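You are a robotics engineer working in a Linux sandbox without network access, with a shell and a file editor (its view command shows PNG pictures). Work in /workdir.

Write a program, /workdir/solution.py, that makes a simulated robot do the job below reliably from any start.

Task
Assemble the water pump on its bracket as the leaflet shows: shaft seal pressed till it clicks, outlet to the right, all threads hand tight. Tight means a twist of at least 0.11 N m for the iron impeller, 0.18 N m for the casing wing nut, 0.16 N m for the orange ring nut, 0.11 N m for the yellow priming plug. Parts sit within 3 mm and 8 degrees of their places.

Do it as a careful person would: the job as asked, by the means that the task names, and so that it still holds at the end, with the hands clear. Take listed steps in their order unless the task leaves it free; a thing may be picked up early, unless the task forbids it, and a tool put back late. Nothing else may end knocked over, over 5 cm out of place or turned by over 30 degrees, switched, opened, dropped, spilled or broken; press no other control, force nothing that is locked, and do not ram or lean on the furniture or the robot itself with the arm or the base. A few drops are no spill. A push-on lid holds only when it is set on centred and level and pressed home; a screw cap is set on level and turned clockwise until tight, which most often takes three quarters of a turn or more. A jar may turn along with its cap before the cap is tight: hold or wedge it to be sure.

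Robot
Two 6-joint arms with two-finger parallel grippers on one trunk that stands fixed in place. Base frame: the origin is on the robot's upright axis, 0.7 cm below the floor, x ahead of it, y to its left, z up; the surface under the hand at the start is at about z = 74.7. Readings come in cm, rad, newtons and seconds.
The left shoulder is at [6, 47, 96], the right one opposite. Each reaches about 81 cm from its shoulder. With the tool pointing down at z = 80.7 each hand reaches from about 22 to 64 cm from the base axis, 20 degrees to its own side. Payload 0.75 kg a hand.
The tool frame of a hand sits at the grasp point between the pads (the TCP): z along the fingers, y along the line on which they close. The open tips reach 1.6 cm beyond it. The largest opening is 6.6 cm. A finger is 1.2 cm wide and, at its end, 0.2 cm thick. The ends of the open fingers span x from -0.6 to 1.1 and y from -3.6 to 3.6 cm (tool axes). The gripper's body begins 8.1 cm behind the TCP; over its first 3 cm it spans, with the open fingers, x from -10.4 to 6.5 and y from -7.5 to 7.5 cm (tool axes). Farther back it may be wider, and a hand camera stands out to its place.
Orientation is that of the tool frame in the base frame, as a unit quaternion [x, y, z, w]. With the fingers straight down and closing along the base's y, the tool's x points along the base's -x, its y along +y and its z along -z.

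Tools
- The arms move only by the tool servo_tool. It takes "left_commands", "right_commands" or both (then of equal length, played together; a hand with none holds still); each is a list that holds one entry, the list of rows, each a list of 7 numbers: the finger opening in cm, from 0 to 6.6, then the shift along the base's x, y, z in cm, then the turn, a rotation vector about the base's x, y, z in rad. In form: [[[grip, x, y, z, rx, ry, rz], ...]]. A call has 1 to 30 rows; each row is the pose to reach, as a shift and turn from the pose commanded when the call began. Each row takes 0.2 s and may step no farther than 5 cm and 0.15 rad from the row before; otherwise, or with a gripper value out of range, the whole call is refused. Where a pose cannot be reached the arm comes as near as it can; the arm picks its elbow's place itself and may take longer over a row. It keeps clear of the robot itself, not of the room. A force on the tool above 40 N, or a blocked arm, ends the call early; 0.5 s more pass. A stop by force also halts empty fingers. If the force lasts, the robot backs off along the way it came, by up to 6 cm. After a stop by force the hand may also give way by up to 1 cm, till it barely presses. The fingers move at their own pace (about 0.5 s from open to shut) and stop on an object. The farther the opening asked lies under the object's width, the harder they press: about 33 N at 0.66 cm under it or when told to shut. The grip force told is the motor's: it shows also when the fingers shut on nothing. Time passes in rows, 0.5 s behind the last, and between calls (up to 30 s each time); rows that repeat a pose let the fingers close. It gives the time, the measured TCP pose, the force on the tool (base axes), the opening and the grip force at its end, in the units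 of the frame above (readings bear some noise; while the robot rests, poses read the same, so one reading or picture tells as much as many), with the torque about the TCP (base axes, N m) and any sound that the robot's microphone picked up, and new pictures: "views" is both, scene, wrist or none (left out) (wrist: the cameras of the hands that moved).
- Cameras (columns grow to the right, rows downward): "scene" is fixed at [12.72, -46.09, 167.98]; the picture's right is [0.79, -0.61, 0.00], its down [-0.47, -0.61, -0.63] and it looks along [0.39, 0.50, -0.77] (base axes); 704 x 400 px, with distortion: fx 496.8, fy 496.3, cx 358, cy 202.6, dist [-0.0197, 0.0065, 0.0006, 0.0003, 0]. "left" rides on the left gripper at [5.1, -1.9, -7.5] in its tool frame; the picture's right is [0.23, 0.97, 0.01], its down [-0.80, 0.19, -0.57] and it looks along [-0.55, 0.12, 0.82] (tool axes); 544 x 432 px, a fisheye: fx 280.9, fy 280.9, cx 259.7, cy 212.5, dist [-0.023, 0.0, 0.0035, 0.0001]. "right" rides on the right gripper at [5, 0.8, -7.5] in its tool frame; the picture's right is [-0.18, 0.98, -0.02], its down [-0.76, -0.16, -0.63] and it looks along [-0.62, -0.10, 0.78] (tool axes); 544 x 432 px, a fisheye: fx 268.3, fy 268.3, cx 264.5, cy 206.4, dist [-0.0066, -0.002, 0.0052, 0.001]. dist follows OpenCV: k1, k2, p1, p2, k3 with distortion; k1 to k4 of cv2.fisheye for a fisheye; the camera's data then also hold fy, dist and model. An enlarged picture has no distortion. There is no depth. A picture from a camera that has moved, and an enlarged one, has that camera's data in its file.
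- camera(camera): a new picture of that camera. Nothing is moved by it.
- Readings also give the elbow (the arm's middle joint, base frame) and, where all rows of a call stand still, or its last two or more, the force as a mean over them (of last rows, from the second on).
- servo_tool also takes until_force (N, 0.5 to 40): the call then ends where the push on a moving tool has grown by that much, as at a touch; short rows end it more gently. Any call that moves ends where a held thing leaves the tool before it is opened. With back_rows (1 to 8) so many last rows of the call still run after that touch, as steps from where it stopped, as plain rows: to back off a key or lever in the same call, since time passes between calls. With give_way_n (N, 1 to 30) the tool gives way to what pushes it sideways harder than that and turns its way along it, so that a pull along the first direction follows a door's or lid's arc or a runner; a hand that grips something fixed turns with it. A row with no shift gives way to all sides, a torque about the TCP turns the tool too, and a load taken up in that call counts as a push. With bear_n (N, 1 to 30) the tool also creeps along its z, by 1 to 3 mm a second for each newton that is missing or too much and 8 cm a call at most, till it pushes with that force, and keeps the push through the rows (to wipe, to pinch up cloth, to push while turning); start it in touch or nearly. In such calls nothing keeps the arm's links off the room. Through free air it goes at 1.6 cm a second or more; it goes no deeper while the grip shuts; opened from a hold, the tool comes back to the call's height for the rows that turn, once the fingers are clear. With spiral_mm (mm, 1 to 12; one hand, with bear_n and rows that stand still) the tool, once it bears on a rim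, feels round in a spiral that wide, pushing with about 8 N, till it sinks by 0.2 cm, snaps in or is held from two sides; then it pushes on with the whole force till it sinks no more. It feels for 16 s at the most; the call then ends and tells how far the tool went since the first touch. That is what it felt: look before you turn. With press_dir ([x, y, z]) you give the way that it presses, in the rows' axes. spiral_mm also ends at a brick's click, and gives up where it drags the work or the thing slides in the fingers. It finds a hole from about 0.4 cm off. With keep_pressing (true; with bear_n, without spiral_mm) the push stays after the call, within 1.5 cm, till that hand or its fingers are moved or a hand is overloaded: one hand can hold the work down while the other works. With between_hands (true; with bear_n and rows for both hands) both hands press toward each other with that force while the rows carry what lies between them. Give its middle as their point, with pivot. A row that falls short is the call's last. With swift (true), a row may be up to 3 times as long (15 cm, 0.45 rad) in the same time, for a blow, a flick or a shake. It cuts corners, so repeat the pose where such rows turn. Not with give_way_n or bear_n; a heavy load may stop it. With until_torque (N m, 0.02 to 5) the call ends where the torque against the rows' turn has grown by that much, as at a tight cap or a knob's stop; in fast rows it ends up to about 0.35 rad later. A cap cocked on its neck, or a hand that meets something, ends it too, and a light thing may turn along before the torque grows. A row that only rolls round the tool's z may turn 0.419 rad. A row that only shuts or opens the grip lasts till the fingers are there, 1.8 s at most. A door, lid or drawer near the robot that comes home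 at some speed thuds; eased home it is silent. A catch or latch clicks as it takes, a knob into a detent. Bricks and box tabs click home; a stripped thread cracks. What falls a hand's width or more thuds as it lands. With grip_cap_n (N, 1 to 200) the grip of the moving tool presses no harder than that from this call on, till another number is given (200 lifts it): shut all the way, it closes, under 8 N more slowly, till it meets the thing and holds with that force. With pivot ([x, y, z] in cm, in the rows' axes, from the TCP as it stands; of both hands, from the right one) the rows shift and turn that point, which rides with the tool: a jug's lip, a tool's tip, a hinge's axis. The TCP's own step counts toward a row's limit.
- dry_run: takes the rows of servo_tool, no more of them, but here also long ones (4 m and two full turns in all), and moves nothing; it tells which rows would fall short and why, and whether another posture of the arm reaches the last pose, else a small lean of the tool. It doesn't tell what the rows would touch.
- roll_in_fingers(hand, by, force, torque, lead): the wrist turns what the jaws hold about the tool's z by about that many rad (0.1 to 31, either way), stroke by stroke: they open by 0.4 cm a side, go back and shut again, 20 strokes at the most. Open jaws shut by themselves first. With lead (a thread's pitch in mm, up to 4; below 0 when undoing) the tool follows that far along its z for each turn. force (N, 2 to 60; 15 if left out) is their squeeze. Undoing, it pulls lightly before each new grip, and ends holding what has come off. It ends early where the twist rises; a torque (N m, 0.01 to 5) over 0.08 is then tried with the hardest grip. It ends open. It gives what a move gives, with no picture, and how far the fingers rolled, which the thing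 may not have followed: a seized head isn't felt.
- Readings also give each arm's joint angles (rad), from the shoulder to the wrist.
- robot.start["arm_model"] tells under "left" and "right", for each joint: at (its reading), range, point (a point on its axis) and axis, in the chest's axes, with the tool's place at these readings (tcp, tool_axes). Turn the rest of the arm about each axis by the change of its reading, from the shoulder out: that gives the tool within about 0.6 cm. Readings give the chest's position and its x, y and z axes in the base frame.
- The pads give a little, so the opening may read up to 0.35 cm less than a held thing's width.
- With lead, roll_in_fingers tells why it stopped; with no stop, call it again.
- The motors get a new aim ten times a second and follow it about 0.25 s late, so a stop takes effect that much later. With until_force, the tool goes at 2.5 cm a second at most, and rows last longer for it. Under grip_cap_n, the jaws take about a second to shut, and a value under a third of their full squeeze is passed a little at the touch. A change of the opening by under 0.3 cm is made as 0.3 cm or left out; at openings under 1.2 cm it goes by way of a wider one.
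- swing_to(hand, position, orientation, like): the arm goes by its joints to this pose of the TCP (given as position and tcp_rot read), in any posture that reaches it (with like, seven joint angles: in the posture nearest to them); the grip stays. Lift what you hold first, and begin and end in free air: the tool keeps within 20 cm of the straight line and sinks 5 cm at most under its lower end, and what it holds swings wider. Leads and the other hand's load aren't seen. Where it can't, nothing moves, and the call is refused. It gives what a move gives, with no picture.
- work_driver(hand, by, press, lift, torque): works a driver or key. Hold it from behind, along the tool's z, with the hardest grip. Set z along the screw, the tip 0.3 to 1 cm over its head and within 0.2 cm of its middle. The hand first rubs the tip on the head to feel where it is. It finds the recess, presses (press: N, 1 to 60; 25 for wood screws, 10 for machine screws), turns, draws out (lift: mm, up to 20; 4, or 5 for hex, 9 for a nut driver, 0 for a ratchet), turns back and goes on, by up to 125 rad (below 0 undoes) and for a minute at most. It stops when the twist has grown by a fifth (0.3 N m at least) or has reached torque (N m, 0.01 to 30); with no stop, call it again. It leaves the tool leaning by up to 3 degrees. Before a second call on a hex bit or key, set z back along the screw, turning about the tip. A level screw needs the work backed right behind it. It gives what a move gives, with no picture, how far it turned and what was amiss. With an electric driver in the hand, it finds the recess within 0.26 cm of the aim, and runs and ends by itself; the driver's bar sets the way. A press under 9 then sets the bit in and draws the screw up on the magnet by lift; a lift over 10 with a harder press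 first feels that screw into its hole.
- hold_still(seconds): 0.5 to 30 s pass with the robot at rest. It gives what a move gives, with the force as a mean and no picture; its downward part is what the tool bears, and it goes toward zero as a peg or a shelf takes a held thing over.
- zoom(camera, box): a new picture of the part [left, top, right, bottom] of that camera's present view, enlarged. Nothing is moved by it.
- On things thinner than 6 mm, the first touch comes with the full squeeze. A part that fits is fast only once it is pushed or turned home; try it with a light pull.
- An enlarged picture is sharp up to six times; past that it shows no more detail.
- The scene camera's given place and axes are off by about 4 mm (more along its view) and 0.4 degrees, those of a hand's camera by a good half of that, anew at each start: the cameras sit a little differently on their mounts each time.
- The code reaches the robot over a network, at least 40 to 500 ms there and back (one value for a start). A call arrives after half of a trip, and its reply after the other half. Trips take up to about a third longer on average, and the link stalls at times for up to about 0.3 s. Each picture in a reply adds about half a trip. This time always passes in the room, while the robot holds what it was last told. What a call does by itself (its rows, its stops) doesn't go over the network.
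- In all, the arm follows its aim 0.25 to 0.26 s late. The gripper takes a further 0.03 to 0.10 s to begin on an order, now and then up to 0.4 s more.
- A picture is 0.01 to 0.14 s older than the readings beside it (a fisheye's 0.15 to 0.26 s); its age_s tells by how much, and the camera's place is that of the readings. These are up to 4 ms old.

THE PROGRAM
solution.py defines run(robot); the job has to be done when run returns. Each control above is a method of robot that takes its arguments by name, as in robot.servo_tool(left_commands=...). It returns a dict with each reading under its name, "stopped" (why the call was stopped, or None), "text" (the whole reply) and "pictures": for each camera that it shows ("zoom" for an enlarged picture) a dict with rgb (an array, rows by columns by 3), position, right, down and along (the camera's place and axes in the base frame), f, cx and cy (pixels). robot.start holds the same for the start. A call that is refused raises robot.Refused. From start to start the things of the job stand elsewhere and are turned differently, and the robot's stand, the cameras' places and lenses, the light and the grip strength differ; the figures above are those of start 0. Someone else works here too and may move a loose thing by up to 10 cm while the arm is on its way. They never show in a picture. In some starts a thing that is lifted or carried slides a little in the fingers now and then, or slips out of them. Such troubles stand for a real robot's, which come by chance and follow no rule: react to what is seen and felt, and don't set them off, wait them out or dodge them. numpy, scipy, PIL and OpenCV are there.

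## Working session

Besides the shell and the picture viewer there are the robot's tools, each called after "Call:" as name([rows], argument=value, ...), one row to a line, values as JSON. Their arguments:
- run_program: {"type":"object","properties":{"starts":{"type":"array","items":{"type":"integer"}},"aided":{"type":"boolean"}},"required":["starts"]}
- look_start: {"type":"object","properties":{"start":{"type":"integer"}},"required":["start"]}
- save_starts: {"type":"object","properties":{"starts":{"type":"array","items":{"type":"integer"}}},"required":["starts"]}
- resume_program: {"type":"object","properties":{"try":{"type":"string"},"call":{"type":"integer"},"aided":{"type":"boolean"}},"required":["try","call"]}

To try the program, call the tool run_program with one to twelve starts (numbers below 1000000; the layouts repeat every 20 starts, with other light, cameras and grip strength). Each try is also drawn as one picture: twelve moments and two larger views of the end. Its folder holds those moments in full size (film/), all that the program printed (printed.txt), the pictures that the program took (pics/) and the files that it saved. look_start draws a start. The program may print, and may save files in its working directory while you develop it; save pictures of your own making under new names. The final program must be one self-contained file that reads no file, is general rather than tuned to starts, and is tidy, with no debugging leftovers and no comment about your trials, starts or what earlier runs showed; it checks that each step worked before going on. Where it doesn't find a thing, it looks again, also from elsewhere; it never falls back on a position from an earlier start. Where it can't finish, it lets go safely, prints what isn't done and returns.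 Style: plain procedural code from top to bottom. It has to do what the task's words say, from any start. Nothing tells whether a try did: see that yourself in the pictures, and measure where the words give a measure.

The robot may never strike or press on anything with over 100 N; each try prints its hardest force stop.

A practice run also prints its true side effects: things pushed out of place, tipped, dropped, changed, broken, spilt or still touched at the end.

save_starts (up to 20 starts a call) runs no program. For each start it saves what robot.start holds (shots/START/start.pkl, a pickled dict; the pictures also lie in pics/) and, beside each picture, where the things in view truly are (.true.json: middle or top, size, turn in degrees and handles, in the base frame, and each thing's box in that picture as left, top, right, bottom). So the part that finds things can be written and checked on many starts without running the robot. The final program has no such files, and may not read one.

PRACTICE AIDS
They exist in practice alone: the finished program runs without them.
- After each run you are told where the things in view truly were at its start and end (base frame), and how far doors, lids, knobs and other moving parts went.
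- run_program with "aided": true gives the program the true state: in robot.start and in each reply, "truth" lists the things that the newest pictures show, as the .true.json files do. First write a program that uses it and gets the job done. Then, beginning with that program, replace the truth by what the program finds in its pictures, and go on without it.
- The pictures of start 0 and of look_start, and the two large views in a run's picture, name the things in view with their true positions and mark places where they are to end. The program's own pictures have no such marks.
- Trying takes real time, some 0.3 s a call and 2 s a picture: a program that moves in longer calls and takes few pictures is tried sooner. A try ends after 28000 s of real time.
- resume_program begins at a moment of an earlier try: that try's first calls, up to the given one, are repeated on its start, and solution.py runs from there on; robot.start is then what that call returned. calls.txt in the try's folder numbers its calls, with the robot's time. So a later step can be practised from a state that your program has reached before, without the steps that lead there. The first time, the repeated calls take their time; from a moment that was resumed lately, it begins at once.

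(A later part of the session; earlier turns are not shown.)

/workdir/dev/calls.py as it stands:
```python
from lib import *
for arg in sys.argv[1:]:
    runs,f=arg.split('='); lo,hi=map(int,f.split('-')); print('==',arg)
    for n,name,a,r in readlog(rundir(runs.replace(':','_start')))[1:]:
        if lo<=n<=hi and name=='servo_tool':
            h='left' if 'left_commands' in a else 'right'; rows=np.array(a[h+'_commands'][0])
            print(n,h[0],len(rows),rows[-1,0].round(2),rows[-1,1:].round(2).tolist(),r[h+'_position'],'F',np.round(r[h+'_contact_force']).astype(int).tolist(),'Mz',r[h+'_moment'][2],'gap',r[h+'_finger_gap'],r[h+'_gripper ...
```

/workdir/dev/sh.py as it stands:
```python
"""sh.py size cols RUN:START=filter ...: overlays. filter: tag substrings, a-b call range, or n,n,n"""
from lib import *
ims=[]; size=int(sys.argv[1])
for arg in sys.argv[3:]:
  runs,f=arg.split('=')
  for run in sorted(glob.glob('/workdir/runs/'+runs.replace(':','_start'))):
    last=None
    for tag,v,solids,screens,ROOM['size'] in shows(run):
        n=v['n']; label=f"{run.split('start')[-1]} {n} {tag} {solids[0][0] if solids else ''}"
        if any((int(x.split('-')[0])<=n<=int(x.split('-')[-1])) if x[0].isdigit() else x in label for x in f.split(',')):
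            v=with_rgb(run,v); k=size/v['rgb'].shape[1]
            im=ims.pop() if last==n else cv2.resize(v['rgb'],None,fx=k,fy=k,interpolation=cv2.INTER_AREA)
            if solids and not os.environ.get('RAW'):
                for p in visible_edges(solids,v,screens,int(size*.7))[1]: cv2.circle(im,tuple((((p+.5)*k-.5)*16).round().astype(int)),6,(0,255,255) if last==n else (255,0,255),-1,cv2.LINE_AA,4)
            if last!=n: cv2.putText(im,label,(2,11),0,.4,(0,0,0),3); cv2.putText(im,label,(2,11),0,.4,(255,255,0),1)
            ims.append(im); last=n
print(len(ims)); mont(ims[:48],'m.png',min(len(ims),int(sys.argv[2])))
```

```bash
cd /workdir/dev && ./lg 028:256 'TORQUE|twist|REGRIP' 1270-1851 150 | awk 'NR<20 || (NR>60 && NR<76) || NR>112' | cut -c1-140; python3 calls.py 028:252=1541-1553 | cut -c1-150; python3 sh.py 380 4 028:252=1540,1565,1588,1614 028:243=616-628
```

```text
== 028_start256
1270 twist right 100 lean 23 err [-.3 -.1 .6 -.3 .6 -.5] Fz 4.50 Mz .14 gap 2.74 2.74
1272 TORQUE .04 -.00 height .11 tilt 0 yaw 68 ([53.2, -4.9, 83.6], -112.0, 0)
1278 twist right 100 lean 23 err [-.8 -.2 1.5 1.2 .4 2.5] Fz 5.70 Mz .31 gap 1.03 1.06
1280 TORQUE .21 1.46 height .08 tilt 0 yaw 13 ([53.2, -4.9, 83.5], -167.0, 0)
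1287 twist right 103 lean 24 err [.3 -.6 1.2 2.4 2. 1.8] Fz 3.00 Mz .30 gap 2.76 1.08
1289 TORQUE -.10 -.00 height .07 tilt 1 yaw -177 ([53.2, -4.9, 83.5], -177.0, 0)
1295 twist right 103 lean 29 err [.1 -.3 .1 4.1 -.9 .5] Fz 3.60 Mz .17 gap 2.76 1.03
1297 TORQUE -.10 -.00 height .03 tilt 3 yaw -9 ([53.2, -4.9, 83.5], -178.0, 0)
1306 twist right 100 lean 23 err [-.4 -1.5 1.6 6.4 -.1 7.2] Fz 6.10 Mz .37 gap 2.76 .22
1308 TORQUE -.10 -.00 height .11 tilt 4 yaw -178 ([53.2, -4.9, 83.5], 175.0, 0)
1319 twist right 103 lean 29 err [-.5 .2 .9 -1.9 .5 -1.1] Fz 4.90 Mz .16 gap 2.69 1.13
1321 TORQUE -.10 -.00 height .07 tilt 2 yaw -8 ([53.2, -4.9, 83.5], 178.0, 0)
1329 twist right 100 lean 23 err [.3 -.2 .3 -2.5 .8 -1.4] Fz 5.40 Mz .10 gap 2.76 1.10
1331 TORQUE -.10 -.00 height .04 tilt 0 yaw -178 ([53.2, -4.9, 83.5], -178.0, 0)
1336 twist right 103 lean 29 err [-.3 -.9 1.1 1.1 .5 1.3] Fz 5.30 Mz .29 gap 2.74 1.13
1338 TORQUE -.10 -.00 height .08 tilt 1 yaw -8 ([53.2, -4.9, 83.5], 172.0, 0)
1348 twist right 100 lean 23 err [-.4 -1.2 1.5 6.4 .2 7.2] Fz 5.30 Mz .32 gap 2.74 .22
1350 TORQUE -.10 -.00 height .11 tilt 4 yaw -176 ([53.2, -4.9, 83.5], 177.0, 0)
1543 TORQUE -.10 -.00 height .08 tilt 0 yaw -6 ([53.2, -4.9, 83.5], 179.0, 0)
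1550 twist right 103 lean 29 err [.4 -.7 0 3.4 -.7 1.4] Fz 2.50 Mz .09 gap 2.76 1.03
1552 TORQUE -.10 -.00 height .02 tilt 1 yaw -177 ([53.2, -4.9, 83.5], 173.0, 0)
1560 twist right 103 lean 29 err [.7 -1.5 1.2 7.3 -.7 5. ] Fz 4.30 Mz .32 gap 2.74 .19
1562 TORQUE -.10 -.00 height .04 tilt 0 yaw -7 ([53.2, -4.9, 83.5], 173.0, 0)
1571 twist right 103 lean 29 err [.8 -1. -.1 4.2 -1.1 .5] Fz 4.90 Mz .10 gap 2.74 1.01
1573 TORQUE -.10 -.00 height .03 tilt 0 yaw 178 ([53.2, -4.9, 83.5], 178.0, 0)
1580 twist right 103 lean 29 err [.3 -.7 0 6.1 -.6 3.2] Fz 3.10 Mz .12 gap 2.74 .77
1582 TORQUE -.10 -.00 height .00 tilt 3 yaw 8 ([53.2, -4.9, 83.5], 179.0, 0)
1590 twist right 103 lean 29 err [.1 -1.5 1.1 7.4 .1 5.6] Fz 4.50 Mz .35 gap 2.74 .19
1592 TORQUE -.10 -.00 height .05 tilt 0 yaw 178 ([53.2, -4.9, 83.5], 178.0, 0)
1600 twist right 103 lean 29 err [.6 -.6 .1 2.7 -.2 -.2] Fz 3.70 Mz .09 gap 2.74 1.13
1602 TORQUE -.10 -.00 height .06 tilt 4 yaw -14 ([53.2, -4.9, 83.5], 172.0, 0)
1607 twist right 95 lean 23 err [.8 -1. 0 6.1 -1.1 2.7] Fz 2.50 Mz .09 gap 2.76 .77
1609 TORQUE -.10 -.00 height .09 tilt 4 yaw -177 ([53.2, -4.9, 83.5], 177.0, 0)
1789 TORQUE -.10 -.00 height .07 tilt 0 yaw 3 ([53.2, -4.9, 83.5], -177.0, 0)
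1797 twist right 103 lean 29 err [.5 -.5 .4 3.7 -.7 .3] Fz 2.10 Mz .11 gap 2.76 1.06
1799 TORQUE -.10 -.00 height .05 tilt 0 yaw 174 ([53.2, -4.9, 83.5], 174.0, 0)
1806 twist right 103 lean 29 err [-.6 -.3 .7 1.9 .1 -.8] Fz 1.40 Mz .29 gap 2.74 1.18
1808 TORQUE -.10 -.00 height .06 tilt 0 yaw -13 ([53.2, -4.9, 83.5], 167.0, 0)
1813 twist right 95 lean 23 err [0 -.8 .3 2.7 -.1 1.3] Fz 3.40 Mz .23 gap 2.74 1.10
1815 TORQUE -.10 -.00 height .05 tilt 1 yaw 163 ([53.2, -4.9, 83.5], 168.0, 0)
1822 twist right 95 lean 23 err [.1 -1.3 1. 7.9 -1.1 4.8] Fz 3.40 Mz .24 gap 2.76 .19
1824 TORQUE -.10 -.00 height .05 tilt 3 yaw 136 ([53.2, -4.9, 83.5], 171.0, 0)
1831 twist right 75 lean 23 err [0 -1.4 1.1 7.2 -.7 5.7] Fz 2.30 Mz .31 gap 2.66 .19
1833 TORQUE -.10 -.00 height .09 tilt 0 yaw -6 ([53.2, -4.9, 83.5], 174.0, 0)
1839 twist right 103 lean 29 err [.5 -1.3 .8 7.4 -.9 5.1] Fz 3.00 Mz .24 gap 2.74 .19
1841 TORQUE -.10 -.00 height .07 tilt 1 yaw -179 ([53.2, -4.9, 83.5], 171.0, 0)
1847 twist right 103 lean 29 err [-1.4 -.9 68.4 .4 -.7 1.3] Fz -9.00 Mz .44 gap 2.64 2.66
1849 TORQUE .47 5.46 height .04 tilt 0 yaw 138 ([53.2, -4.9, 83.5], 138.0, 0)
== 028:252=1541-1553
1541 r 1 3.14 [0.09, 0.12, -0.31, 0.0, -0.01, 0.0] [47.89, -18.67, 77.3] F [0, -1, 4] Mz -0.01 gap 3.14 0.0
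1542 r 1 3.14 [0.02, 0.13, -0.11, 0.0, -0.0, 0.0] [47.97, -18.52, 77.23] F [-4, -2, 5] Mz -0.09 gap 3.14 0.5
1543 r 1 3.14 [-0.05, -0.05, -0.04, -0.0, 0.0, 0.0] [47.99, -18.51, 77.23] F [2, 1, 3] Mz -0.01 gap 3.14 0.1
1544 r 1 3.14 [-0.11, -0.09, -0.08, -0.0, 0.0, 0.0] [47.99, -18.51, 77.23] F [0, 0, 4] Mz -0.03 gap 3.14 0.3
1545 r 1 3.14 [-0.11, -0.09, -0.08, -0.0, 0.0, 0.0] [47.98, -18.52, 77.22] F [0, 0, 7] Mz -0.09 gap 3.14 0.2
1546 r 1 3.14 [-0.09, -0.07, -0.06, -0.0, 0.0, -0.01] [47.98, -18.52, 77.22] F [4, 3, 6] Mz -0.05 gap 3.14 0.4
1547 r 1 3.14 [-0.06, -0.05, -0.03, -0.0, 0.0, -0.01] [47.98, -18.52, 77.22] F [10, 7, 5] Mz 0.0 gap 3.14 0.1
1548 r 1 3.14 [-0.04, -0.08, -0.03, 0.0, 0.0, -0.01] [47.98, -18.52, 77.22] F [5, 2, 5] Mz 0.13 gap 3.14 0.6
1549 r 1 3.14 [-0.06, -0.05, -0.03, -0.0, 0.0, -0.0] [47.98, -18.52, 77.22] F [4, 2, 5] Mz 0.14 gap 3.14 0.3
1550 r 1 3.14 [-0.06, -0.05, -0.03, -0.0, 0.0, -0.0] [47.98, -18.52, 77.22] F [9, 6, 6] Mz 0.13 gap 3.14 0.3
1551 r 1 3.14 [-0.06, -0.05, -0.03, -0.0, 0.0, -0.0] [47.92, -18.55, 77.22] F [4, 3, 4] Mz 0.16 gap 3.14 0.0
1552 r 1 3.14 [0.0, -0.02, -0.2, -0.0, -0.0, 0.0] [47.92, -18.55, 77.21] F [9, 6, 8] Mz 0.07 gap 3.12 0.0
1553 r 2 0.0 [0.0, 0.0, 0.0, 0.0, 0.0, 0.0] [47.84, -19.12, 76.88] F [2, 0, 3] Mz 0.01 gap 0.0 23.9
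8
```

View /workdir/dev/m.png

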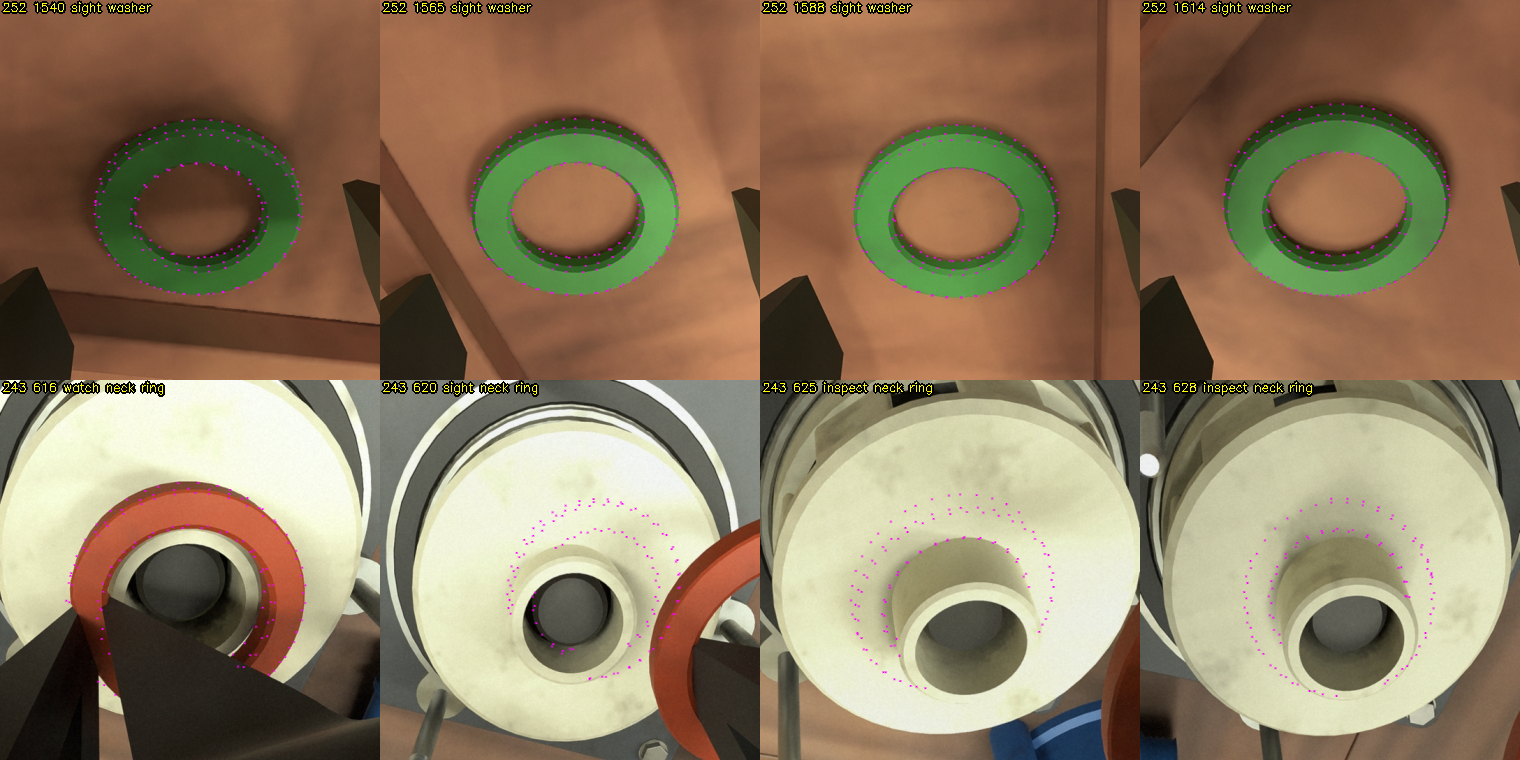

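```bash
cd /workdir/dev && ./lg 028:246 . 760-830 170 | cut -c1-150| head -24; ./lg 028:248 . 596-622 150; ./lg 028:255 . 755-800 150 | head -12;  ./lg 028:258 . 605-640 150 | head -9; python3 calls.py 028:243=730-733 | cut -c1-150; python3 sh.py 300 5 028:246=776-810 028:248=604-612 028:255=767-778 028:258=615-625
```

```text
== 028_start246
760 watch [.6 1.4 -.7 .3 .5 -.8] -.10 sway [-.7 .6 .6] off [-1.4 1. -.2 .9 3.8 17.6]
766 watch [-1.1 -.1 1.1 .2 .1 -.3] -.11 sway [-.6 .4 .4] off [-.1 -1.6 -.6 .2 1.6 20.8]
771 aligned [-.3 -.1 -1.4]
775 down [-1. 0 -1.4] [-8.0, 12.4, 7.9] ([50.1, -7.0, 81.7], None, None)
776 watch [-.6 .9 .5 -.3 .5 .2] -.12 sway [-.5 .4 .4] off [.9 .2 .1 1.5 .1 18.7]
780 sight neck ring [1.05 2.34 0 3.92 -1.55 -5.21] -.38
780 SETBACK the neck ring is not seen in its place 
786 inspect neck ring [50.7 -6.47 6.12] tilt 14.56 -.28
789 inspect neck ring [50.26 -6.94 7.54] tilt 30.27 -.03
789 STATE neck ring mount
789 plan neck ring .00 ('right', True, ([28., 34.]), (.6)) 25.22 
789 plan neck ring .25 ('right', True, ([32., 40]), (.6)) 16.34 
789 plan neck ring -.25 ('right', True, ([58., 34.]), (.6)) 25.29 
789 plan neck ring .55 ('right', True, ([32., 40]), (.6)) 9.45 
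789 plan neck ring -.55 ('right', True, ([58., 34.]), (.6)) 17.64 
791 sight neck ring [.4 .16 -.06 -.97 .6 1.42] -.01
794 sight neck ring [.09 .39 .16 -.4 -.16 .78] -.08
799 at grip [-.41 .47 .94] 4.50
800 gap 1.37 1.74 .10
802 watch [5.7 33.5 -6.5 -2.7 2.5 3.1] -.31 -.09
802 SETBACK the neck ring is not seen in the fingers 
815 inspect neck ring [32.78 12.7 .35] tilt 7.71 -.61
819 inspect neck ring [33.43 12.27 .74] tilt 17.65 -.56
== 028_start248
601 at grip [-.5 1.29 .44] 8.40
602 gap .23 .64 .10
604 watch [-9.3 -26.2 6.4 -3.3 3.1 11.9] -.37 .24
604 SETBACK the neck ring is not seen in the fingers 
620 inspect neck ring [30.55 -15.18 .02] tilt 1.75 .05
620 STATE neck ring mount
620 plan neck ring .00 ('left', True, ([33., 34.]), (.6)) 2.81 
== 028_start255
759 sight neck ring [.15 .15 0 -.21 .61 .32] -.04
764 at grip [.6 -.14 -.24] 9.60
765 gap .31 .62 1.40
767 watch [-1.1 -2.6 .7 .6 -2.1 -4.6] -.16 -.01
769 watch [-1.7 0 1. -5.6 -4.8 7. ] -.31 .17
769 SETBACK the neck ring is not seen in the fingers 
781 !! heard: thud
783 inspect neck ring [30.76 14.71 .58] tilt 3.97 -.63
786 inspect neck ring [31.16 15.34 .37] tilt 16.41 -.60
786 STATE neck ring find_again
== 028_start258
613 at grip [-.49 .2 .22] 5.90
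614 gap .11 .64 9.30
615 SETBACK the neck ring does not come up 
620 inspect neck ring [61.36 -12.3 -.04] tilt 3.90 -.57
623 inspect neck ring [61.29 -12.67 -.08] tilt 12.64 -.60
623 STATE neck ring find_again
627 !! heard: thud
== 028:243=730-733
732 r 30 6.6 [2.91, -1.07, 4.01, 0.37, -0.03, -2.55] [57.58, -28.5, 98.92] F [13, 5, -1] Mz -0.04 gap 6.6 0.1
733 r 1 6.6 [0.04, -0.02, 0.03, -0.01, -0.0, 0.05] [57.65, -28.46, 99.05] F [14, 6, 0] Mz -0.02 gap 6.6 0.0
12
```

View /workdir/dev/m.png

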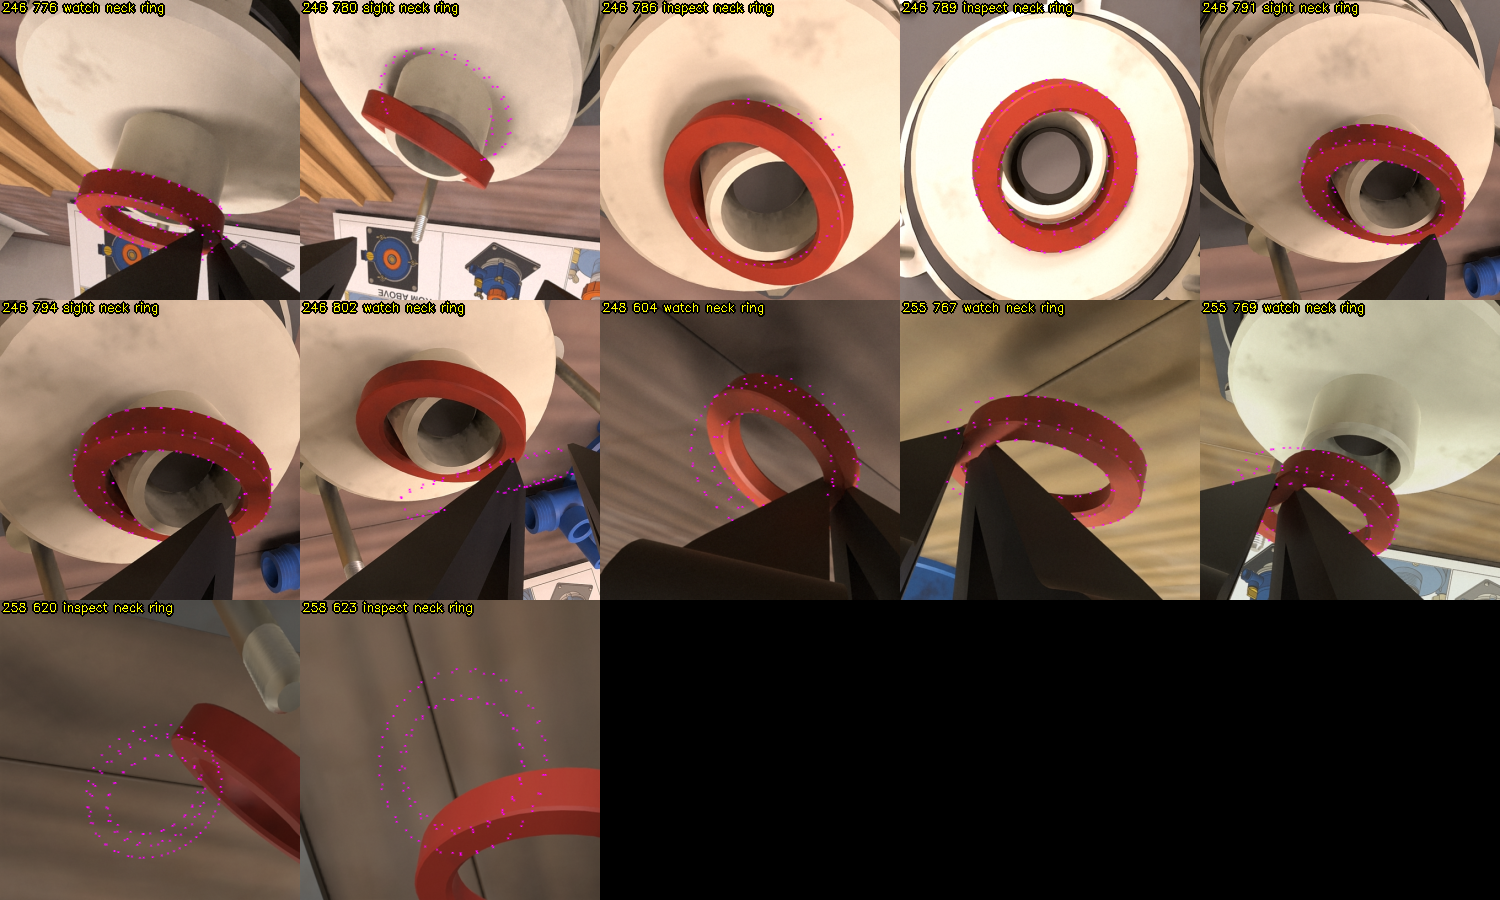

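```bash
cd /workdir/dev && cat > t_nr.py <<'E'
import glob, re, sys
for run in sorted(glob.glob('/workdir/runs/02[2-9]_*')):
    try: L = open(run + '/out.txt').read().split('\n')
    except: continue
    blocks = []; cur = None
    for l in L:
        if 'STATE' in l:
            cur = [] if 'neck ring mount' in l else None
            if cur is not None: blocks.append(cur)
        elif cur is not None: cur.append(l)
    for b in blocks:
        t = '\n'.join(b)
        plan = re.findall(r"plan neck ring \S+ \('(\w)\w+', (\w)\w+, array\(\[([^\]]*)\]\), np.float64\(([\d.]+)\)", t)
        at = re.findall(r'at grip (\[.*\]) (\S+)', t); gap = re.findall(r'\] gap (\S+) (\S+) (\S+)', t)
        w = re.findall(r'\] watch \[[^\]]*\] (\S+)', t)
        print(run[-12:].replace('_start', ':'), ' '.join(plan[0]).replace('. ', ' ').replace('.,', '') if plan else '', '|', re.sub(r'\s+', ' ', ' '.join(at[0])) if at else '', '|', ' '.join(gap[0]) if gap else '', '|', ' '.join(w[:2]), '|', ';'.join(x[:32] for x in re.findall(r'SETBACK the (?:neck ring )?(.*)', t)), 'THUD' * ('thud' in t), 'LEFT' * ('left the tool' in t))
E
python3 t_nr.py | cut -c1-150 | tail -75
```

```text
s/023:6 l T 39 40 0.6 |  | 0.36 0.64 5.50 | -0.12 -0.06 | has turned in the fingers  
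s/023:6 r T 34 34 0.6 |  | 0.36 0.64 2.20 | -0.14 | has turned in the fingers  
s/023:6 l T 40 40 0.6 |  | 0.50 0.64 3.60 | -0.14 | is not seen in the fingers  
s/023:6 r T 34 34 0.6 |  | 0.32 0.64 3.90 | -0.16 | has turned in the fingers  LEFT
s/023:6 r T 2 0 0.6 |  | 0.43 0.64 4.70 | -0.10 | has turned in the fingers  
s/023:6 r T 1 0 0.6 |  | 0.43 0.64 1.10 | -0.01 | has turned in the fingers  
s/023:6 r T 1 0 0.6 |  | 0.47 0.64 5.70 | -0.10 | has turned in the fingers  
s/023:6 r T 1 0 0.6 |  | 0.32 0.64 2.10 | -0.10 | has turned in the fingers  
s/023:8 l T 34 34 0.6 |  | 0.43 0.64 0.80 | -0.11 | is not seen in the fingers  
s/023:8 l T 35 34 0.6 |  | 0.35 0.64 3.50 | -0.13 | has turned in the fingers  LEFT
s/023:8 l T 35 34 0.6 |  | 0.32 0.64 1.40 | -0.06 | has turned in the fingers  LEFT
s/023:8 l T 35 34 0.6 |  | 0.35 0.64 0.10 | -0.01 | has turned in the fingers  LEFT
s/023:8 l T 35 34 0.6 |  | 0.32 0.64 1.60 | -0.10 | has turned in the fingers  
s/023:8 l T 36 34 0.6 |  | 0.41 0.64 0.60 | -0.14 | is not seen in the fingers  
s/023:8 r T 34 34 0.6 |  | 0.35 0.64 3.20 | -0.10 | has turned in the fingers  
s/023:8 l T 33 34 0.6 |  | 0.32 0.64 0.00 | -0.19 | has turned in the fingers  
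s/023:8 l T 33 34 0.6 |  | 0.32 0.64 2.40 | -0.09 | has turned in the fingers  LEFT
s/023:8 l T 33 34 0.6 |  | 0.41 0.64 3.60 | -0.13 | has turned in the fingers  
/024:11 l T 0 0 0.7 | [0.36 0.06 0.1 ] 8.40 | 0.38 0.65 4.60 | -0.08 -0.08 | does not go on  
/024:11 l T 1 0 0.7 | [ 0.12 -0.1 -0.27] 9.20 | 0.38 0.65 2.90 | -0.09 -0.10 | does not go on  
/024:11 l T 1 0 0.7 | [ 0.85 -0.69 0.37] 3.60 | 0.35 0.65 2.50 | -0.13 -0.12 | does not go on  LEFT
/024:11 l T 1 0 0.7 | [ 0.15 -0.13 -0.07] 10.10 | 0.38 0.65 3.90 | -0.09 -0.10 | does not go on  LEFT
/024:13 r T 34 34 0.6 | [ 0.42 1.04 -0.6 ] 7.80 | 0.30 0.64 3.00 | -0.14 -0.13 | does not sit in its place  
/024:13 r T 35 34 0.6 | [0.89 0.71 0.35] 4.00 | 0.34 0.64 1.30 | -0.11 -0.07 | does not sit in its place  
/024:13 r T 45 46 0.6 | [ 0.35 -0.96 0.44] 3.20 | 0.38 0.64 1.90 | -0.38 | is not seen in the fingers  
/024:13 r T 35 34 0.6 | [-0.61 0.22 -0.08] 8.80 | 0.30 0.64 2.30 | -0.06 -0.01 |   
/024:15 l T 34 34 0.6 | [-0.26 -0.19 -0.24] 9.10 | 0.31 0.62 1.50 | -0.11 -0.10 | does not go on;left arm has not got to its goal  LEFT
/024:15 l T  6 34 0.6 | [-0.76 0.78 -5.81] 19.10 | 0.47 0.62 5.90 | -0.42 | is not seen in the fingers  
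/024:16 l F 34 34 0.6 | [-0.48 -0.42 -0.11] 7.70 | 0.42 0.63 1.40 | -0.11 |   
/024:16 r T 0 0 0.6 | [ 0.11 -0.13 0.22] 3.70 | 0.32 0.63 4.00 | -0.11 -0.12 | does not go on  LEFT
/024:16 r T 1 0 0.6 | [-0.12 -0.34 -0.12] 11.20 | 0.32 0.63 2.40 | -0.10 -0.11 | does not go on  
/024:16 r T 0 0 0.6 | [0.15 0.46 0.07] 7.70 | 0.32 0.63 1.70 | -0.13 -0.14 |   
/024:17 l T 34 34 0.6 | [ 0.77 0.31 -1.35] 13.90 | 0.36 0.62 4.20 | -0.15 -0.13 |   
/024:18 r T 34 34 0.6 | [-1.48 0.61 -9.36] 24.10 | 0.40 0.64 0.10 | -0.55 | is not seen in the fingers  
/024:18 r T 40 40 0.6 | [-0.24 1.06 0.14] 6.30 | 0.33 0.64 2.20 | -0.12 -0.07 | does not go on  LEFT
/024:18 r T 34 34 0.6 | [0.17 0.29 0.38] 4.40 | 0.30 0.64 2.50 | -0.09 -0.04 |   
/024:19 l F 0 0 0.6 | [-0.98 -0.23 0.13] 5.50 | 0.35 0.64 3.00 | -0.07 |   
/024:19 r T 0 0 0.6 | [-0.84 -0.23 0.24] 5.10 | 0.32 0.64 3.40 | -0.11 -0.12 |   LEFT
s/024:3 l F 0 0 0.6 | [-0.3 0.24 -0.13] 7.90 | 0.33 0.62 3.60 | -0.08 |   
s/024:3 r T 1 0 0.6 | [ 0.1 0.1 -0.21] 7.90 | 0.33 0.62 3.80 | -0.13 -0.10 |   
s/024:6 l T 40 40 0.6 | [-0.53 -0.11 -0.13] 8.00 | 0.54 0.64 5.30 | -0.15 -0.17 | does not go on  
s/024:6 r T 35 34 0.6 | [-0.28 0.65 -0.3 ] 7.90 | 0.36 0.64 2.40 | -0.12 -0.08 | does not go on  
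s/024:6 r T 35 34 0.6 | [ 1.08 -0.28 0.13] 6.00 | 0.32 0.64 3.20 | -0.09 -0.06 | does not go on  LEFT
s/024:6 r T 34 34 0.6 | [0.1 0.95 0.21] 6.70 | 0.40 0.64 0.20 |  | does not come up  
s/024:8 l T 34 34 0.6 | [ 0.26 -0.01 0.16] 6.40 | 0.00 0.64 24.80 | -0.13 -0.14 |   LEFT
026:200 l T 34 34 0.6 | [-0.53 0.53 -0.1 ] 8.40 | 0.30 0.63 1.50 | -0.10 -0.08 |   
026:201 l T 0 0 0.6 | [-0. 0.3 0.41] 10.80 | 0.36 0.64 3.80 | -0.05 -0.07 |   
026:202 l T 46 46 0.6 | [-0.58 -0.06 -0.33] 9.10 | 0.30 0.63 0.50 | -0.14 -0.13 |   
026:204 l T 34 34 0.7 | [ 0.05 0.07 -0.27] 11.20 | 0.34 0.66 3.00 | -0.13 -0.09 |   LEFT
026:205 r T 34 34 0.6 | [-0.4 -1.54 -0.71] 8.50 | 0.29 0.62 3.10 | -0.09 -0.04 |   LEFT
026:207 l T 34 34 0.6 | [ 0.01 0.15 -0.15] 7.70 | 0.32 0.61 0.90 | -0.13 -0.16 | is not seen in the fingers  
026:207 l T 36 34 0.6 | [ 0.16 -0.82 1.59] 2.40 | 0.32 0.61 1.70 | -0.15 -0.15 |   
026:209 r T 34 34 0.6 | [ 0.88 -0.24 -0.14] 9.70 | 0.57 0.62 5.80 | -0.12 -0.10 |   LEFT
026:210 l T 40 40 0.6 | [ 0.56 -0.09 -1.31] 9.60 | 0.36 0.62 3.80 | -0.04 -0.08 |   
026:213 r T 34 34 0.6 | [-0.45 0.17 -0.36] 7.70 | 0.38 0.64 3.00 | -0.12 -0.11 |   
026:217 l T 34 34 0.6 | [-0.72 -0.45 -0.15] 7.80 | 0.31 0.62 2.00 | -0.09 -0.08 |   
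028:243 l F 0 0 0.6 | [-0.99 0.17 0.57] 3.30 | 0.32 0.62 4.90 | -0.04 |   
028:243 r T 0 0 0.6 | [-0.51 0.27 0.5 ] 3.80 | 0.32 0.62 3.70 | -0.07 -0.06 | is not seen in its place   
028:243 r T 0 0 0.6 | [0.1 0.19 0.56] 4.80 | 0.35 0.62 4.80 | -0.05 -0.08 |   
028:246 l T 40 40 0.6 | [-1.38 -0.15 -0.16] 9.20 | 0.34 0.64 3.60 | -0.11 -0.09 | is not seen in its place   
028:246 r T 28 34 0.6 | [-0.41 0.47 0.94] 4.50 | 1.37 1.74 0.10 | -0.31 | is not seen in the fingers   
028:246 r T 28 34 0.6 | [0.8 0.68 0.12] 4.00 | 0.32 0.64 2.60 | -0.16 -0.12 |   LEFT
028:248 l T 34 34 0.6 | [-0.5 1.29 0.44] 8.40 | 0.23 0.64 0.10 | -0.37 | is not seen in the fingers   
028:248 l T 33 34 0.6 | [-0.54 -0.65 0.15] 6.50 | 0.34 0.64 1.30 | -0.11 -0.08 |   
028:251 l T 0 0 0.7 | [-0.09 -0.59 -0.13] 9.00 | 0.40 0.65 3.70 | -0.04 -0.07 |   
028:252 l T 34 34 0.6 | [-0.24 0.15 -0.27] 10.30 | 0.37 0.62 4.30 | -0.11 -0.07 |   
028:254 l T 40 40 0.7 | [-2.01 -1.64 -0.44] 8.50 | 0.37 0.66 4.30 | -0.11 -0.09 |   
028:255 l T 34 34 0.6 | [ 0.6 -0.14 -0.24] 9.60 | 0.31 0.62 1.40 | -0.16 -0.31 | is not seen in the fingers  THUD 
028:255 l T 34 34 0.6 | [0.59 0.16 0.18] 11.20 | 0.31 0.62 0.00 | -0.15 -0.13 |   
028:256 l F 0 0 0.6 | [ 0.32 -0.14 0.66] 7.50 | 0.38 0.63 3.20 | -0.09 |   
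028:256 r T 1 0 0.6 | [-0.72 0.3 0.18] 9.80 | 0.38 0.63 3.10 | -0.10 -0.12 |   
028:258 r T 40 40 0.6 | [-0.49 0.2 0.22] 5.90 | 0.11 0.64 9.30 |  | does not come up   
028:258 r T 34 34 0.6 | [-1.86 -0.71 0.14] 4.00 | 0.38 0.64 4.20 | -0.09 -0.08 |   
028:259 l F 0 0 0.6 | [-0.29 0.26 -0.02] 12.00 | 0.31 0.64 2.20 | -0.05 |   
028:259 r T 1 0 0.6 | [ 0.21 -0.84 0.18] 7.10 | 0.37 0.64 3.30 | -0.12 -0.13 |   
```

```bash
cd /workdir/dev && ./lg 028:251 . 325-350 150 | head -9; python3 calls.py 028:251=341-345 | cut -c1-150; ./lg 028:251 'TORQUE|sight|inspect|STATE' 1965-2000 150; ./lg 028:255 'down|TORQUE|SEATED|SETBACK|plan|inspect' 985-1040 150; ./lg 028:258 'plan|gap|down|wiggle|SETBACK' 1830-2060 130 | head -24; ./lg 028:259 'plan|gap|watch|!!|SETB' 1120-1167 130; ./lg 028:259 'plan|gap|watch|!!|SETB' 1350-1398 130
```

```text
== 028_start251
331 sight impeller [.03 .14 -.01 -.28 -.1 0 ] -.04
341 at grip [-.49 -.29 .52] 3.50
342 gap 1.89 1.96 27.10
342 way out [2.77 -2.14 0 ]
344 !! (left hand): F 40 N 
344 SETBACK the impeller does not come up 
349 inspect impeller [54.41 2.41 1.37] tilt 9.39 -.36
== 028:251=341-345
341 l 1 2.96 [0.02, -0.16, -0.17, -0.01, -0.0, -0.0] [54.16, 3.31, 79.07] F [-11, 9, 4] Mz -0.05 gap 2.94 0.1
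342 l 2 0.0 [0.0, 0.0, 0.0, 0.0, 0.0, 0.0] [54.18, 3.31, 79.08] F [-11, 10, 4] Mz -0.05 gap 1.89 27.1
343 l 4 0.0 [1.68, -1.27, 0.69, -0.0, 0.01, -0.0] [55.77, 1.99, 79.25] F [-19, 14, 1] Mz 0.08 gap 1.89 27.5
344 l 7 0.0 [-0.09, -0.16, 4.91, -0.02, -0.03, -0.0] [55.27, 2.3, 80.08] F [1, 2, -1] Mz -0.02 gap 1.86 27.0
345 l 2 2.86 [0.0, 0.0, 0.0, 0.0, 0.0, 0.0] [55.31, 2.26, 80.26] F [-14, 11, 1] Mz 0.06 gap 2.85 0.0
== 028_start251
1966 TORQUE -.13 -.00 height -.08 tilt 1 yaw -20 ([48.2, 1.1, 83.4], 159.0, 0)
1973 TORQUE -.13 0 height -.21 tilt 3 yaw -20 ([48.2, 1.1, 83.4], 158.0, 0)
1979 TORQUE -.13 0 height -.33 tilt 2 yaw -17 ([48.2, 1.1, 83.4], 158.0, 0)
1983 TORQUE -.13 0 height .00 tilt 18 yaw -39 ([48.2, 1.1, 83.4], 150.0, 0)
1988 inspect plug [48.75 1.2 7.22] tilt 19.42 -.02
1991 inspect washer [48.28 1.48 8.13] tilt 2.09 .01
1991 STATE plug mount
1993 sight plug [.53 6.71 7.94 -1.44 .8 -.47] .13
== 028_start255
990 down [.7 -.9 -1.5] [2.7, -1.1, 1.7] ([55.0, 9.9, 83.8], -80.0, 1)
993 down [-.1 -.7 -.1] [2.9, -.4, 2.3] ([55.0, 9.9, 83.7], -81.0, 1)
997 SEATED wing nut 1 [.1 .3 0 -.3 .2 5.6] ([55.0, 9.9, 83.5], -81.0, 0)
1012 TORQUE .00 -.00 height .56 tilt 0 yaw 159 ([54.4, 8.2, 82.6], 177.0, 98)
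1026 TORQUE .00 0 height .56 tilt 0 yaw 159 ([58.5, 14.0, 75.1], 180.0, 98)
1026 SETBACK the wing nut 1 is not on its thread 
1031 inspect wing nut 1 [54.13 10.06 8.13] tilt 5.30 -.38
1034 inspect wing nut 1 [54.45 10.15 9.43] tilt 174.01 -.09
== 028_start258
1846 down [-.9 -.5 -8.3] [7.8, 5.4, 9.3] ([49.9, -8.5, 84.7], -31.0, 1)
1858 wiggle .65 [-1. -.54 -3.42] [-.54 -1.28 -4.75] -.10
1858 down [-.5 -1.3 -11.3] [2.5, 2.8, -.1] ([49.8, -8.4, 85.0], -32.0, 1)
1874 down [-.6 -.6 -8.4] [3.3, 4.1, 11.6] ([49.9, -8.5, 84.7], -32.0, 0)
1892 wiggle .60 [-.19 -.15 -2.44] [-.17 -.17 -2.35] 7.50
1892 down [-.2 -.2 -8.4] [-6.0, -3.6, 7.5] ([49.9, -8.5, 84.7], -33.0, 0)
1907 wiggle .61 [-.06 .34 -2.78] [-.14 .25 -2.77] 6.90
1907 down [-.1 .2 -8.9] [-4.4, -6.4, 6.9] ([49.9, -8.5, 84.7], -33.0, 0)
1926 wiggle .63 [-.05 -.34 -2.77] [-.34 -.43 -2.51] 14.30
1926 down [-.3 -.4 -8.8] [-10.0, -9.9, 14.3] ([49.9, -8.5, 84.7], -33.0, 0)
1951 down [-.1 -1.1 -8. ] [2.4, 4.0, 10.7] ([49.9, -8.5, 84.7], -30.0, 0)
1971 wiggle .62 [-1.24 .19 -2.69] [-1.17 0 -2.56] 10.60
1971 down [-1.2 0 -8.8] [-9.3, -9.9, 10.6] ([49.9, -8.5, 84.7], -29.0, 0)
1996 wiggle .60 [-.04 -.7 -3.15] [-.16 -.76 -2.96] 10.00
1996 down [-.2 -.8 -9. ] [-12.0, -9.7, 10.0] ([49.9, -8.5, 84.7], -35.0, 0)
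2018 wiggle .60 [.03 1.28 -2.62] [-1.11 .16 -2.16] 6.30
2018 down [-1.1 .2 -8.2] [-23.4, -23.2, 6.3] ([49.9, -8.5, 84.7], -36.0, 0)
2019 SETBACK the ring nut does not go on 
2024 plan ring nut .00 ('right', True, ([18., 17.]), (5.1)) 1.39 
2039 gap 5.08 5.14 29.00
== 028_start259
1120 !! right hand (row 1: the arm is stretched; short by .0 cm and .14 rad)
1123 plan wing nut 3 .00 ('right', True, ([42., 57.]), (2.8)) 9.13 
1140 gap 2.75 2.80 32.80
1143 watch [.1 .1 -.9 -.9 -1.7 1.6] .17 .01
1146 watch [-.4 .4 -.5 .3 .2 -.5] .19 sway [.7 -.5 -.3] off [-.1 -.4 0 -2.2 -.3 28.6]
1151 watch [.2 0 .1 0 0 0 ] .20 sway [1.2 .2 -.3] off [-.2 0 0 .5 -1.5 16.7]
1165 !! (right hand): the held thing left the tool
1166 watch [-3.9 12.2 -2.9 -5.4 -2.9 15. ] -.31 .44
1166 SETBACK the wing nut is not seen in the fingers 
== 028_start259
1353 watch [.7 -.1 .2 -.1 0 .2] .23 sway [-.2 .1 -.6] off [.6 .3 0 1.6 0 17.4]
1369 watch [1.2 .1 -.3 .2 -.1 -.6] .21 sway [-.2 0 -.2] off [.8 1.4 .4 -1.1 1.1 10.4]
1373 watch [-15.2 -10.7 -11.4 -7.9 1.3 -.5] .02 sway [-.1 0 -.5] off [-8.6 -5. 21. -5. 6.6 11.9]
1375 watch [-7.1 -6.9 -3.6 .1 -1. 1.4] .02 sway [-.1 -.2 -.1] off [-5.6 -4.1 10.3 -3.6 6.8 10.6]
1383 !! (right hand): the held thing left the tool
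1397 SETBACK the wing nut is not seen in the fingers 
```

```bash
cd /workdir/dev && ./lg 028:255 . 996-1013 150; python3 calls.py 028:255=996-1012 | cut -c1-140; ./lg 028:258 'down|TORQUE' 2039-2110 130 | head -8; python3 - <<'E'
import glob,re
for run in sorted(glob.glob('/workdir/runs/02[68]_*')):
    t=open(run+'/out.txt').read(); i=t.find('STATE ring nut mount')
    if i<0: continue
    t=t[i:]; j=t.find('strokes')
    print(run[-3:], re.findall(r'down .*\n.*off \[.* (\S+) *\]', t[:j]), re.findall(r'height (\S+)', t[j:])[:3], end=' || ')
E
python3 sh.py 300 5 028:255=997-1012 028:251=1966-1993 028:248=1664-1682
```

```text
== 028_start255
997 SEATED wing nut 1 [.1 .3 0 -.3 .2 5.6] ([55.0, 9.9, 83.5], -81.0, 0)
997 strokes [150 -5.] least [90 -5.]
1007 regrip [.32 -.74 1.19] [.65 -.31 1.33] 2.67 2.71
1008 twist left 120 lean 17 err [-.2 .6 .3 .4 -3.6 8.6] Fz 1.10 Mz .11 gap 2.67 2.67
1010 sight wing nut 1 [-2.05 -1.73 -71.78 -.54 1.46 -.63] -.37
1012 sight wing nut 1 [-1.2 .04 -88.8 1.29 2.32 -2.83] -.38
1012 TORQUE .00 -.00 height .56 tilt 0 yaw 159 ([54.4, 8.2, 82.6], 177.0, 98)
== 028:255=996-1012
996 l 7 1.15 [0.22, -0.03, 5.16, -0.02, -0.03, -0.0] [54.91, 11.29, 88.78] F [2, -1, -7] Mz 0.07 gap 1.18 0.0
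998 l 16 3.76 [-0.3, -1.69, -4.21, 0.62, -0.38, -1.36] [54.61, 9.62, 85.8] F [12, -10, 1] Mz 0.08 gap 3.78 0.1
999 l 1 3.76 [0.41, 0.02, -0.19, -0.0, -0.02, 0.01] [54.87, 9.71, 86.0] F [-15, 12, 0] Mz 0.04 gap 3.78 0.1
1000 l 1 3.76 [0.14, -0.08, -0.4, -0.01, -0.0, 0.01] [55.09, 9.47, 85.94] F [-15, 13, 1] Mz 0.03 gap 3.78 0.0
1001 l 1 3.76 [-0.09, 0.13, -0.4, 0.01, 0.01, -0.0] [55.11, 9.4, 85.41] F [7, -7, 3] Mz 0.06 gap 3.78 0.1
1002 l 1 3.76 [-0.09, 0.24, -0.28, 0.01, 0.01, 0.0] [55.0, 9.52, 85.2] F [5, -5, 2] Mz -0.06 gap 3.78 0.1
1003 l 1 3.76 [0.03, 0.12, -0.08, 0.0, 0.0, -0.0] [54.93, 9.91, 84.71] F [4, -4, 0] Mz 0.02 gap 3.78 0.2
1004 l 1 3.76 [0.11, -0.47, 0.49, -0.01, -0.01, -0.01] [55.28, 9.6, 85.57] F [3, -4, 3] Mz 0.05 gap 3.78 0.1
1005 l 1 3.76 [-0.37, 0.0, -0.66, 0.01, 0.01, 0.0] [55.02, 9.73, 84.89] F [8, -6, 3] Mz 0.02 gap 3.78 0.1
1006 l 1 3.76 [0.03, -0.17, 0.21, -0.0, -0.01, 0.0] [54.97, 9.68, 84.88] F [1, 1, 1] Mz -0.08 gap 3.78 0.0
1007 l 2 0.0 [0.0, 0.0, 0.0, 0.0, 0.0, 0.0] [54.94, 9.64, 84.87] F [-9, 8, 0] Mz -0.02 gap 2.67 30.4
1008 l 22 0.0 [0.39, 0.24, 0.51, 0.02, -0.14, -2.07] [55.17, 9.29, 86.11] F [-18, 10, 1] Mz 0.11 gap 2.67 30.9
1009 l 2 3.76 [0.0, 0.0, 0.0, 0.0, 0.0, 0.0] [55.25, 9.36, 85.92] F [5, -3, 4] Mz -0.06 gap 3.75 0.0
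1011 l 7 3.76 [-0.19, -0.27, 4.97, -0.02, -0.02, -0.0] [55.2, 9.35, 88.99] F [11, -6, -3] Mz 0.06 gap 3.75 0.1
== 028_start258
2066 down [-.1 -.4 -8.4] [-1.1, -.9, 7.7] ([49.9, -8.5, 84.7], -19.0, 0)
2070 TORQUE .01 -.00 height .77 tilt 1 yaw -133 ([49.9, -8.5, 84.6], -109.0, 0)
2079 TORQUE -.01 -.00 height .69 tilt 0 yaw 57 ([49.9, -8.5, 84.5], 81.0, 0)
2088 TORQUE .01 -.00 height .58 tilt 1 yaw -120 ([49.9, -8.5, 84.4], -97.0, 0)
2096 TORQUE .00 -.00 height .46 tilt 1 yaw 70 ([49.9, -8.5, 84.3], 93.0, 0)
2106 TORQUE .01 -.00 height .35 tilt 1 yaw -107 ([49.9, -8.5, 84.2], -83.0, 0)
200 ['7.3'] ['0.64', '0.57', '0.58'] || 201 ['12.3', '6.3'] ['0.56', '0.48', '0.38'] || 202 ['6.5'] ['0.59', '0.53', '0.42'] || 204 ['8.7'] ['0.78', '0.72', '0.64'] || 205 ['6.4'] ['0.53', '0.43', '0.33'] || 207 ['6.9'] ['0.61', '0.54', '0.52'] || 209 ['7.9'] ['0.71', '0.67', '0.59'] || 210 ['8.1'] ['0.74', '0.70', '0.64'] || 213 ['8.'] ['0.75', '0.68', '0.58'] || 217 ['12.3', '5.9'] ['0.56', '0.49', '0.44'] || 243 ['6.6'] ['0.53', '0.45', '0.35'] || 246 ['7.'] ['0.63', '0.53', '0.45'] || 248 ['41.1', '7.6'] ['0.67', '0.61', '0.60'] || 251 ['7.5'] ['0.67', '0.62', '0.56'] || 252 ['7.8'] ['0.71', '0.65', '0.58'] || 254 ['7.'] ['0.60', '0.52', '0.45'] || 255 ['11.5', '8.2'] ['0.75', '0.72', '0.63'] || 256 ['8.3'] ['0.75', '0.69', '0.59'] || 258 ['8.7', '8.7', '9.', '11.4', '8.5', '8.6', '8.8', '8.6', '8.7', '8.5', '8.5', '8.6', '8.5'] ['0.77', '0.69', '0.58'] || 259 ['7.2'] ['0.63', '0.54', '0.44'] || 15
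```

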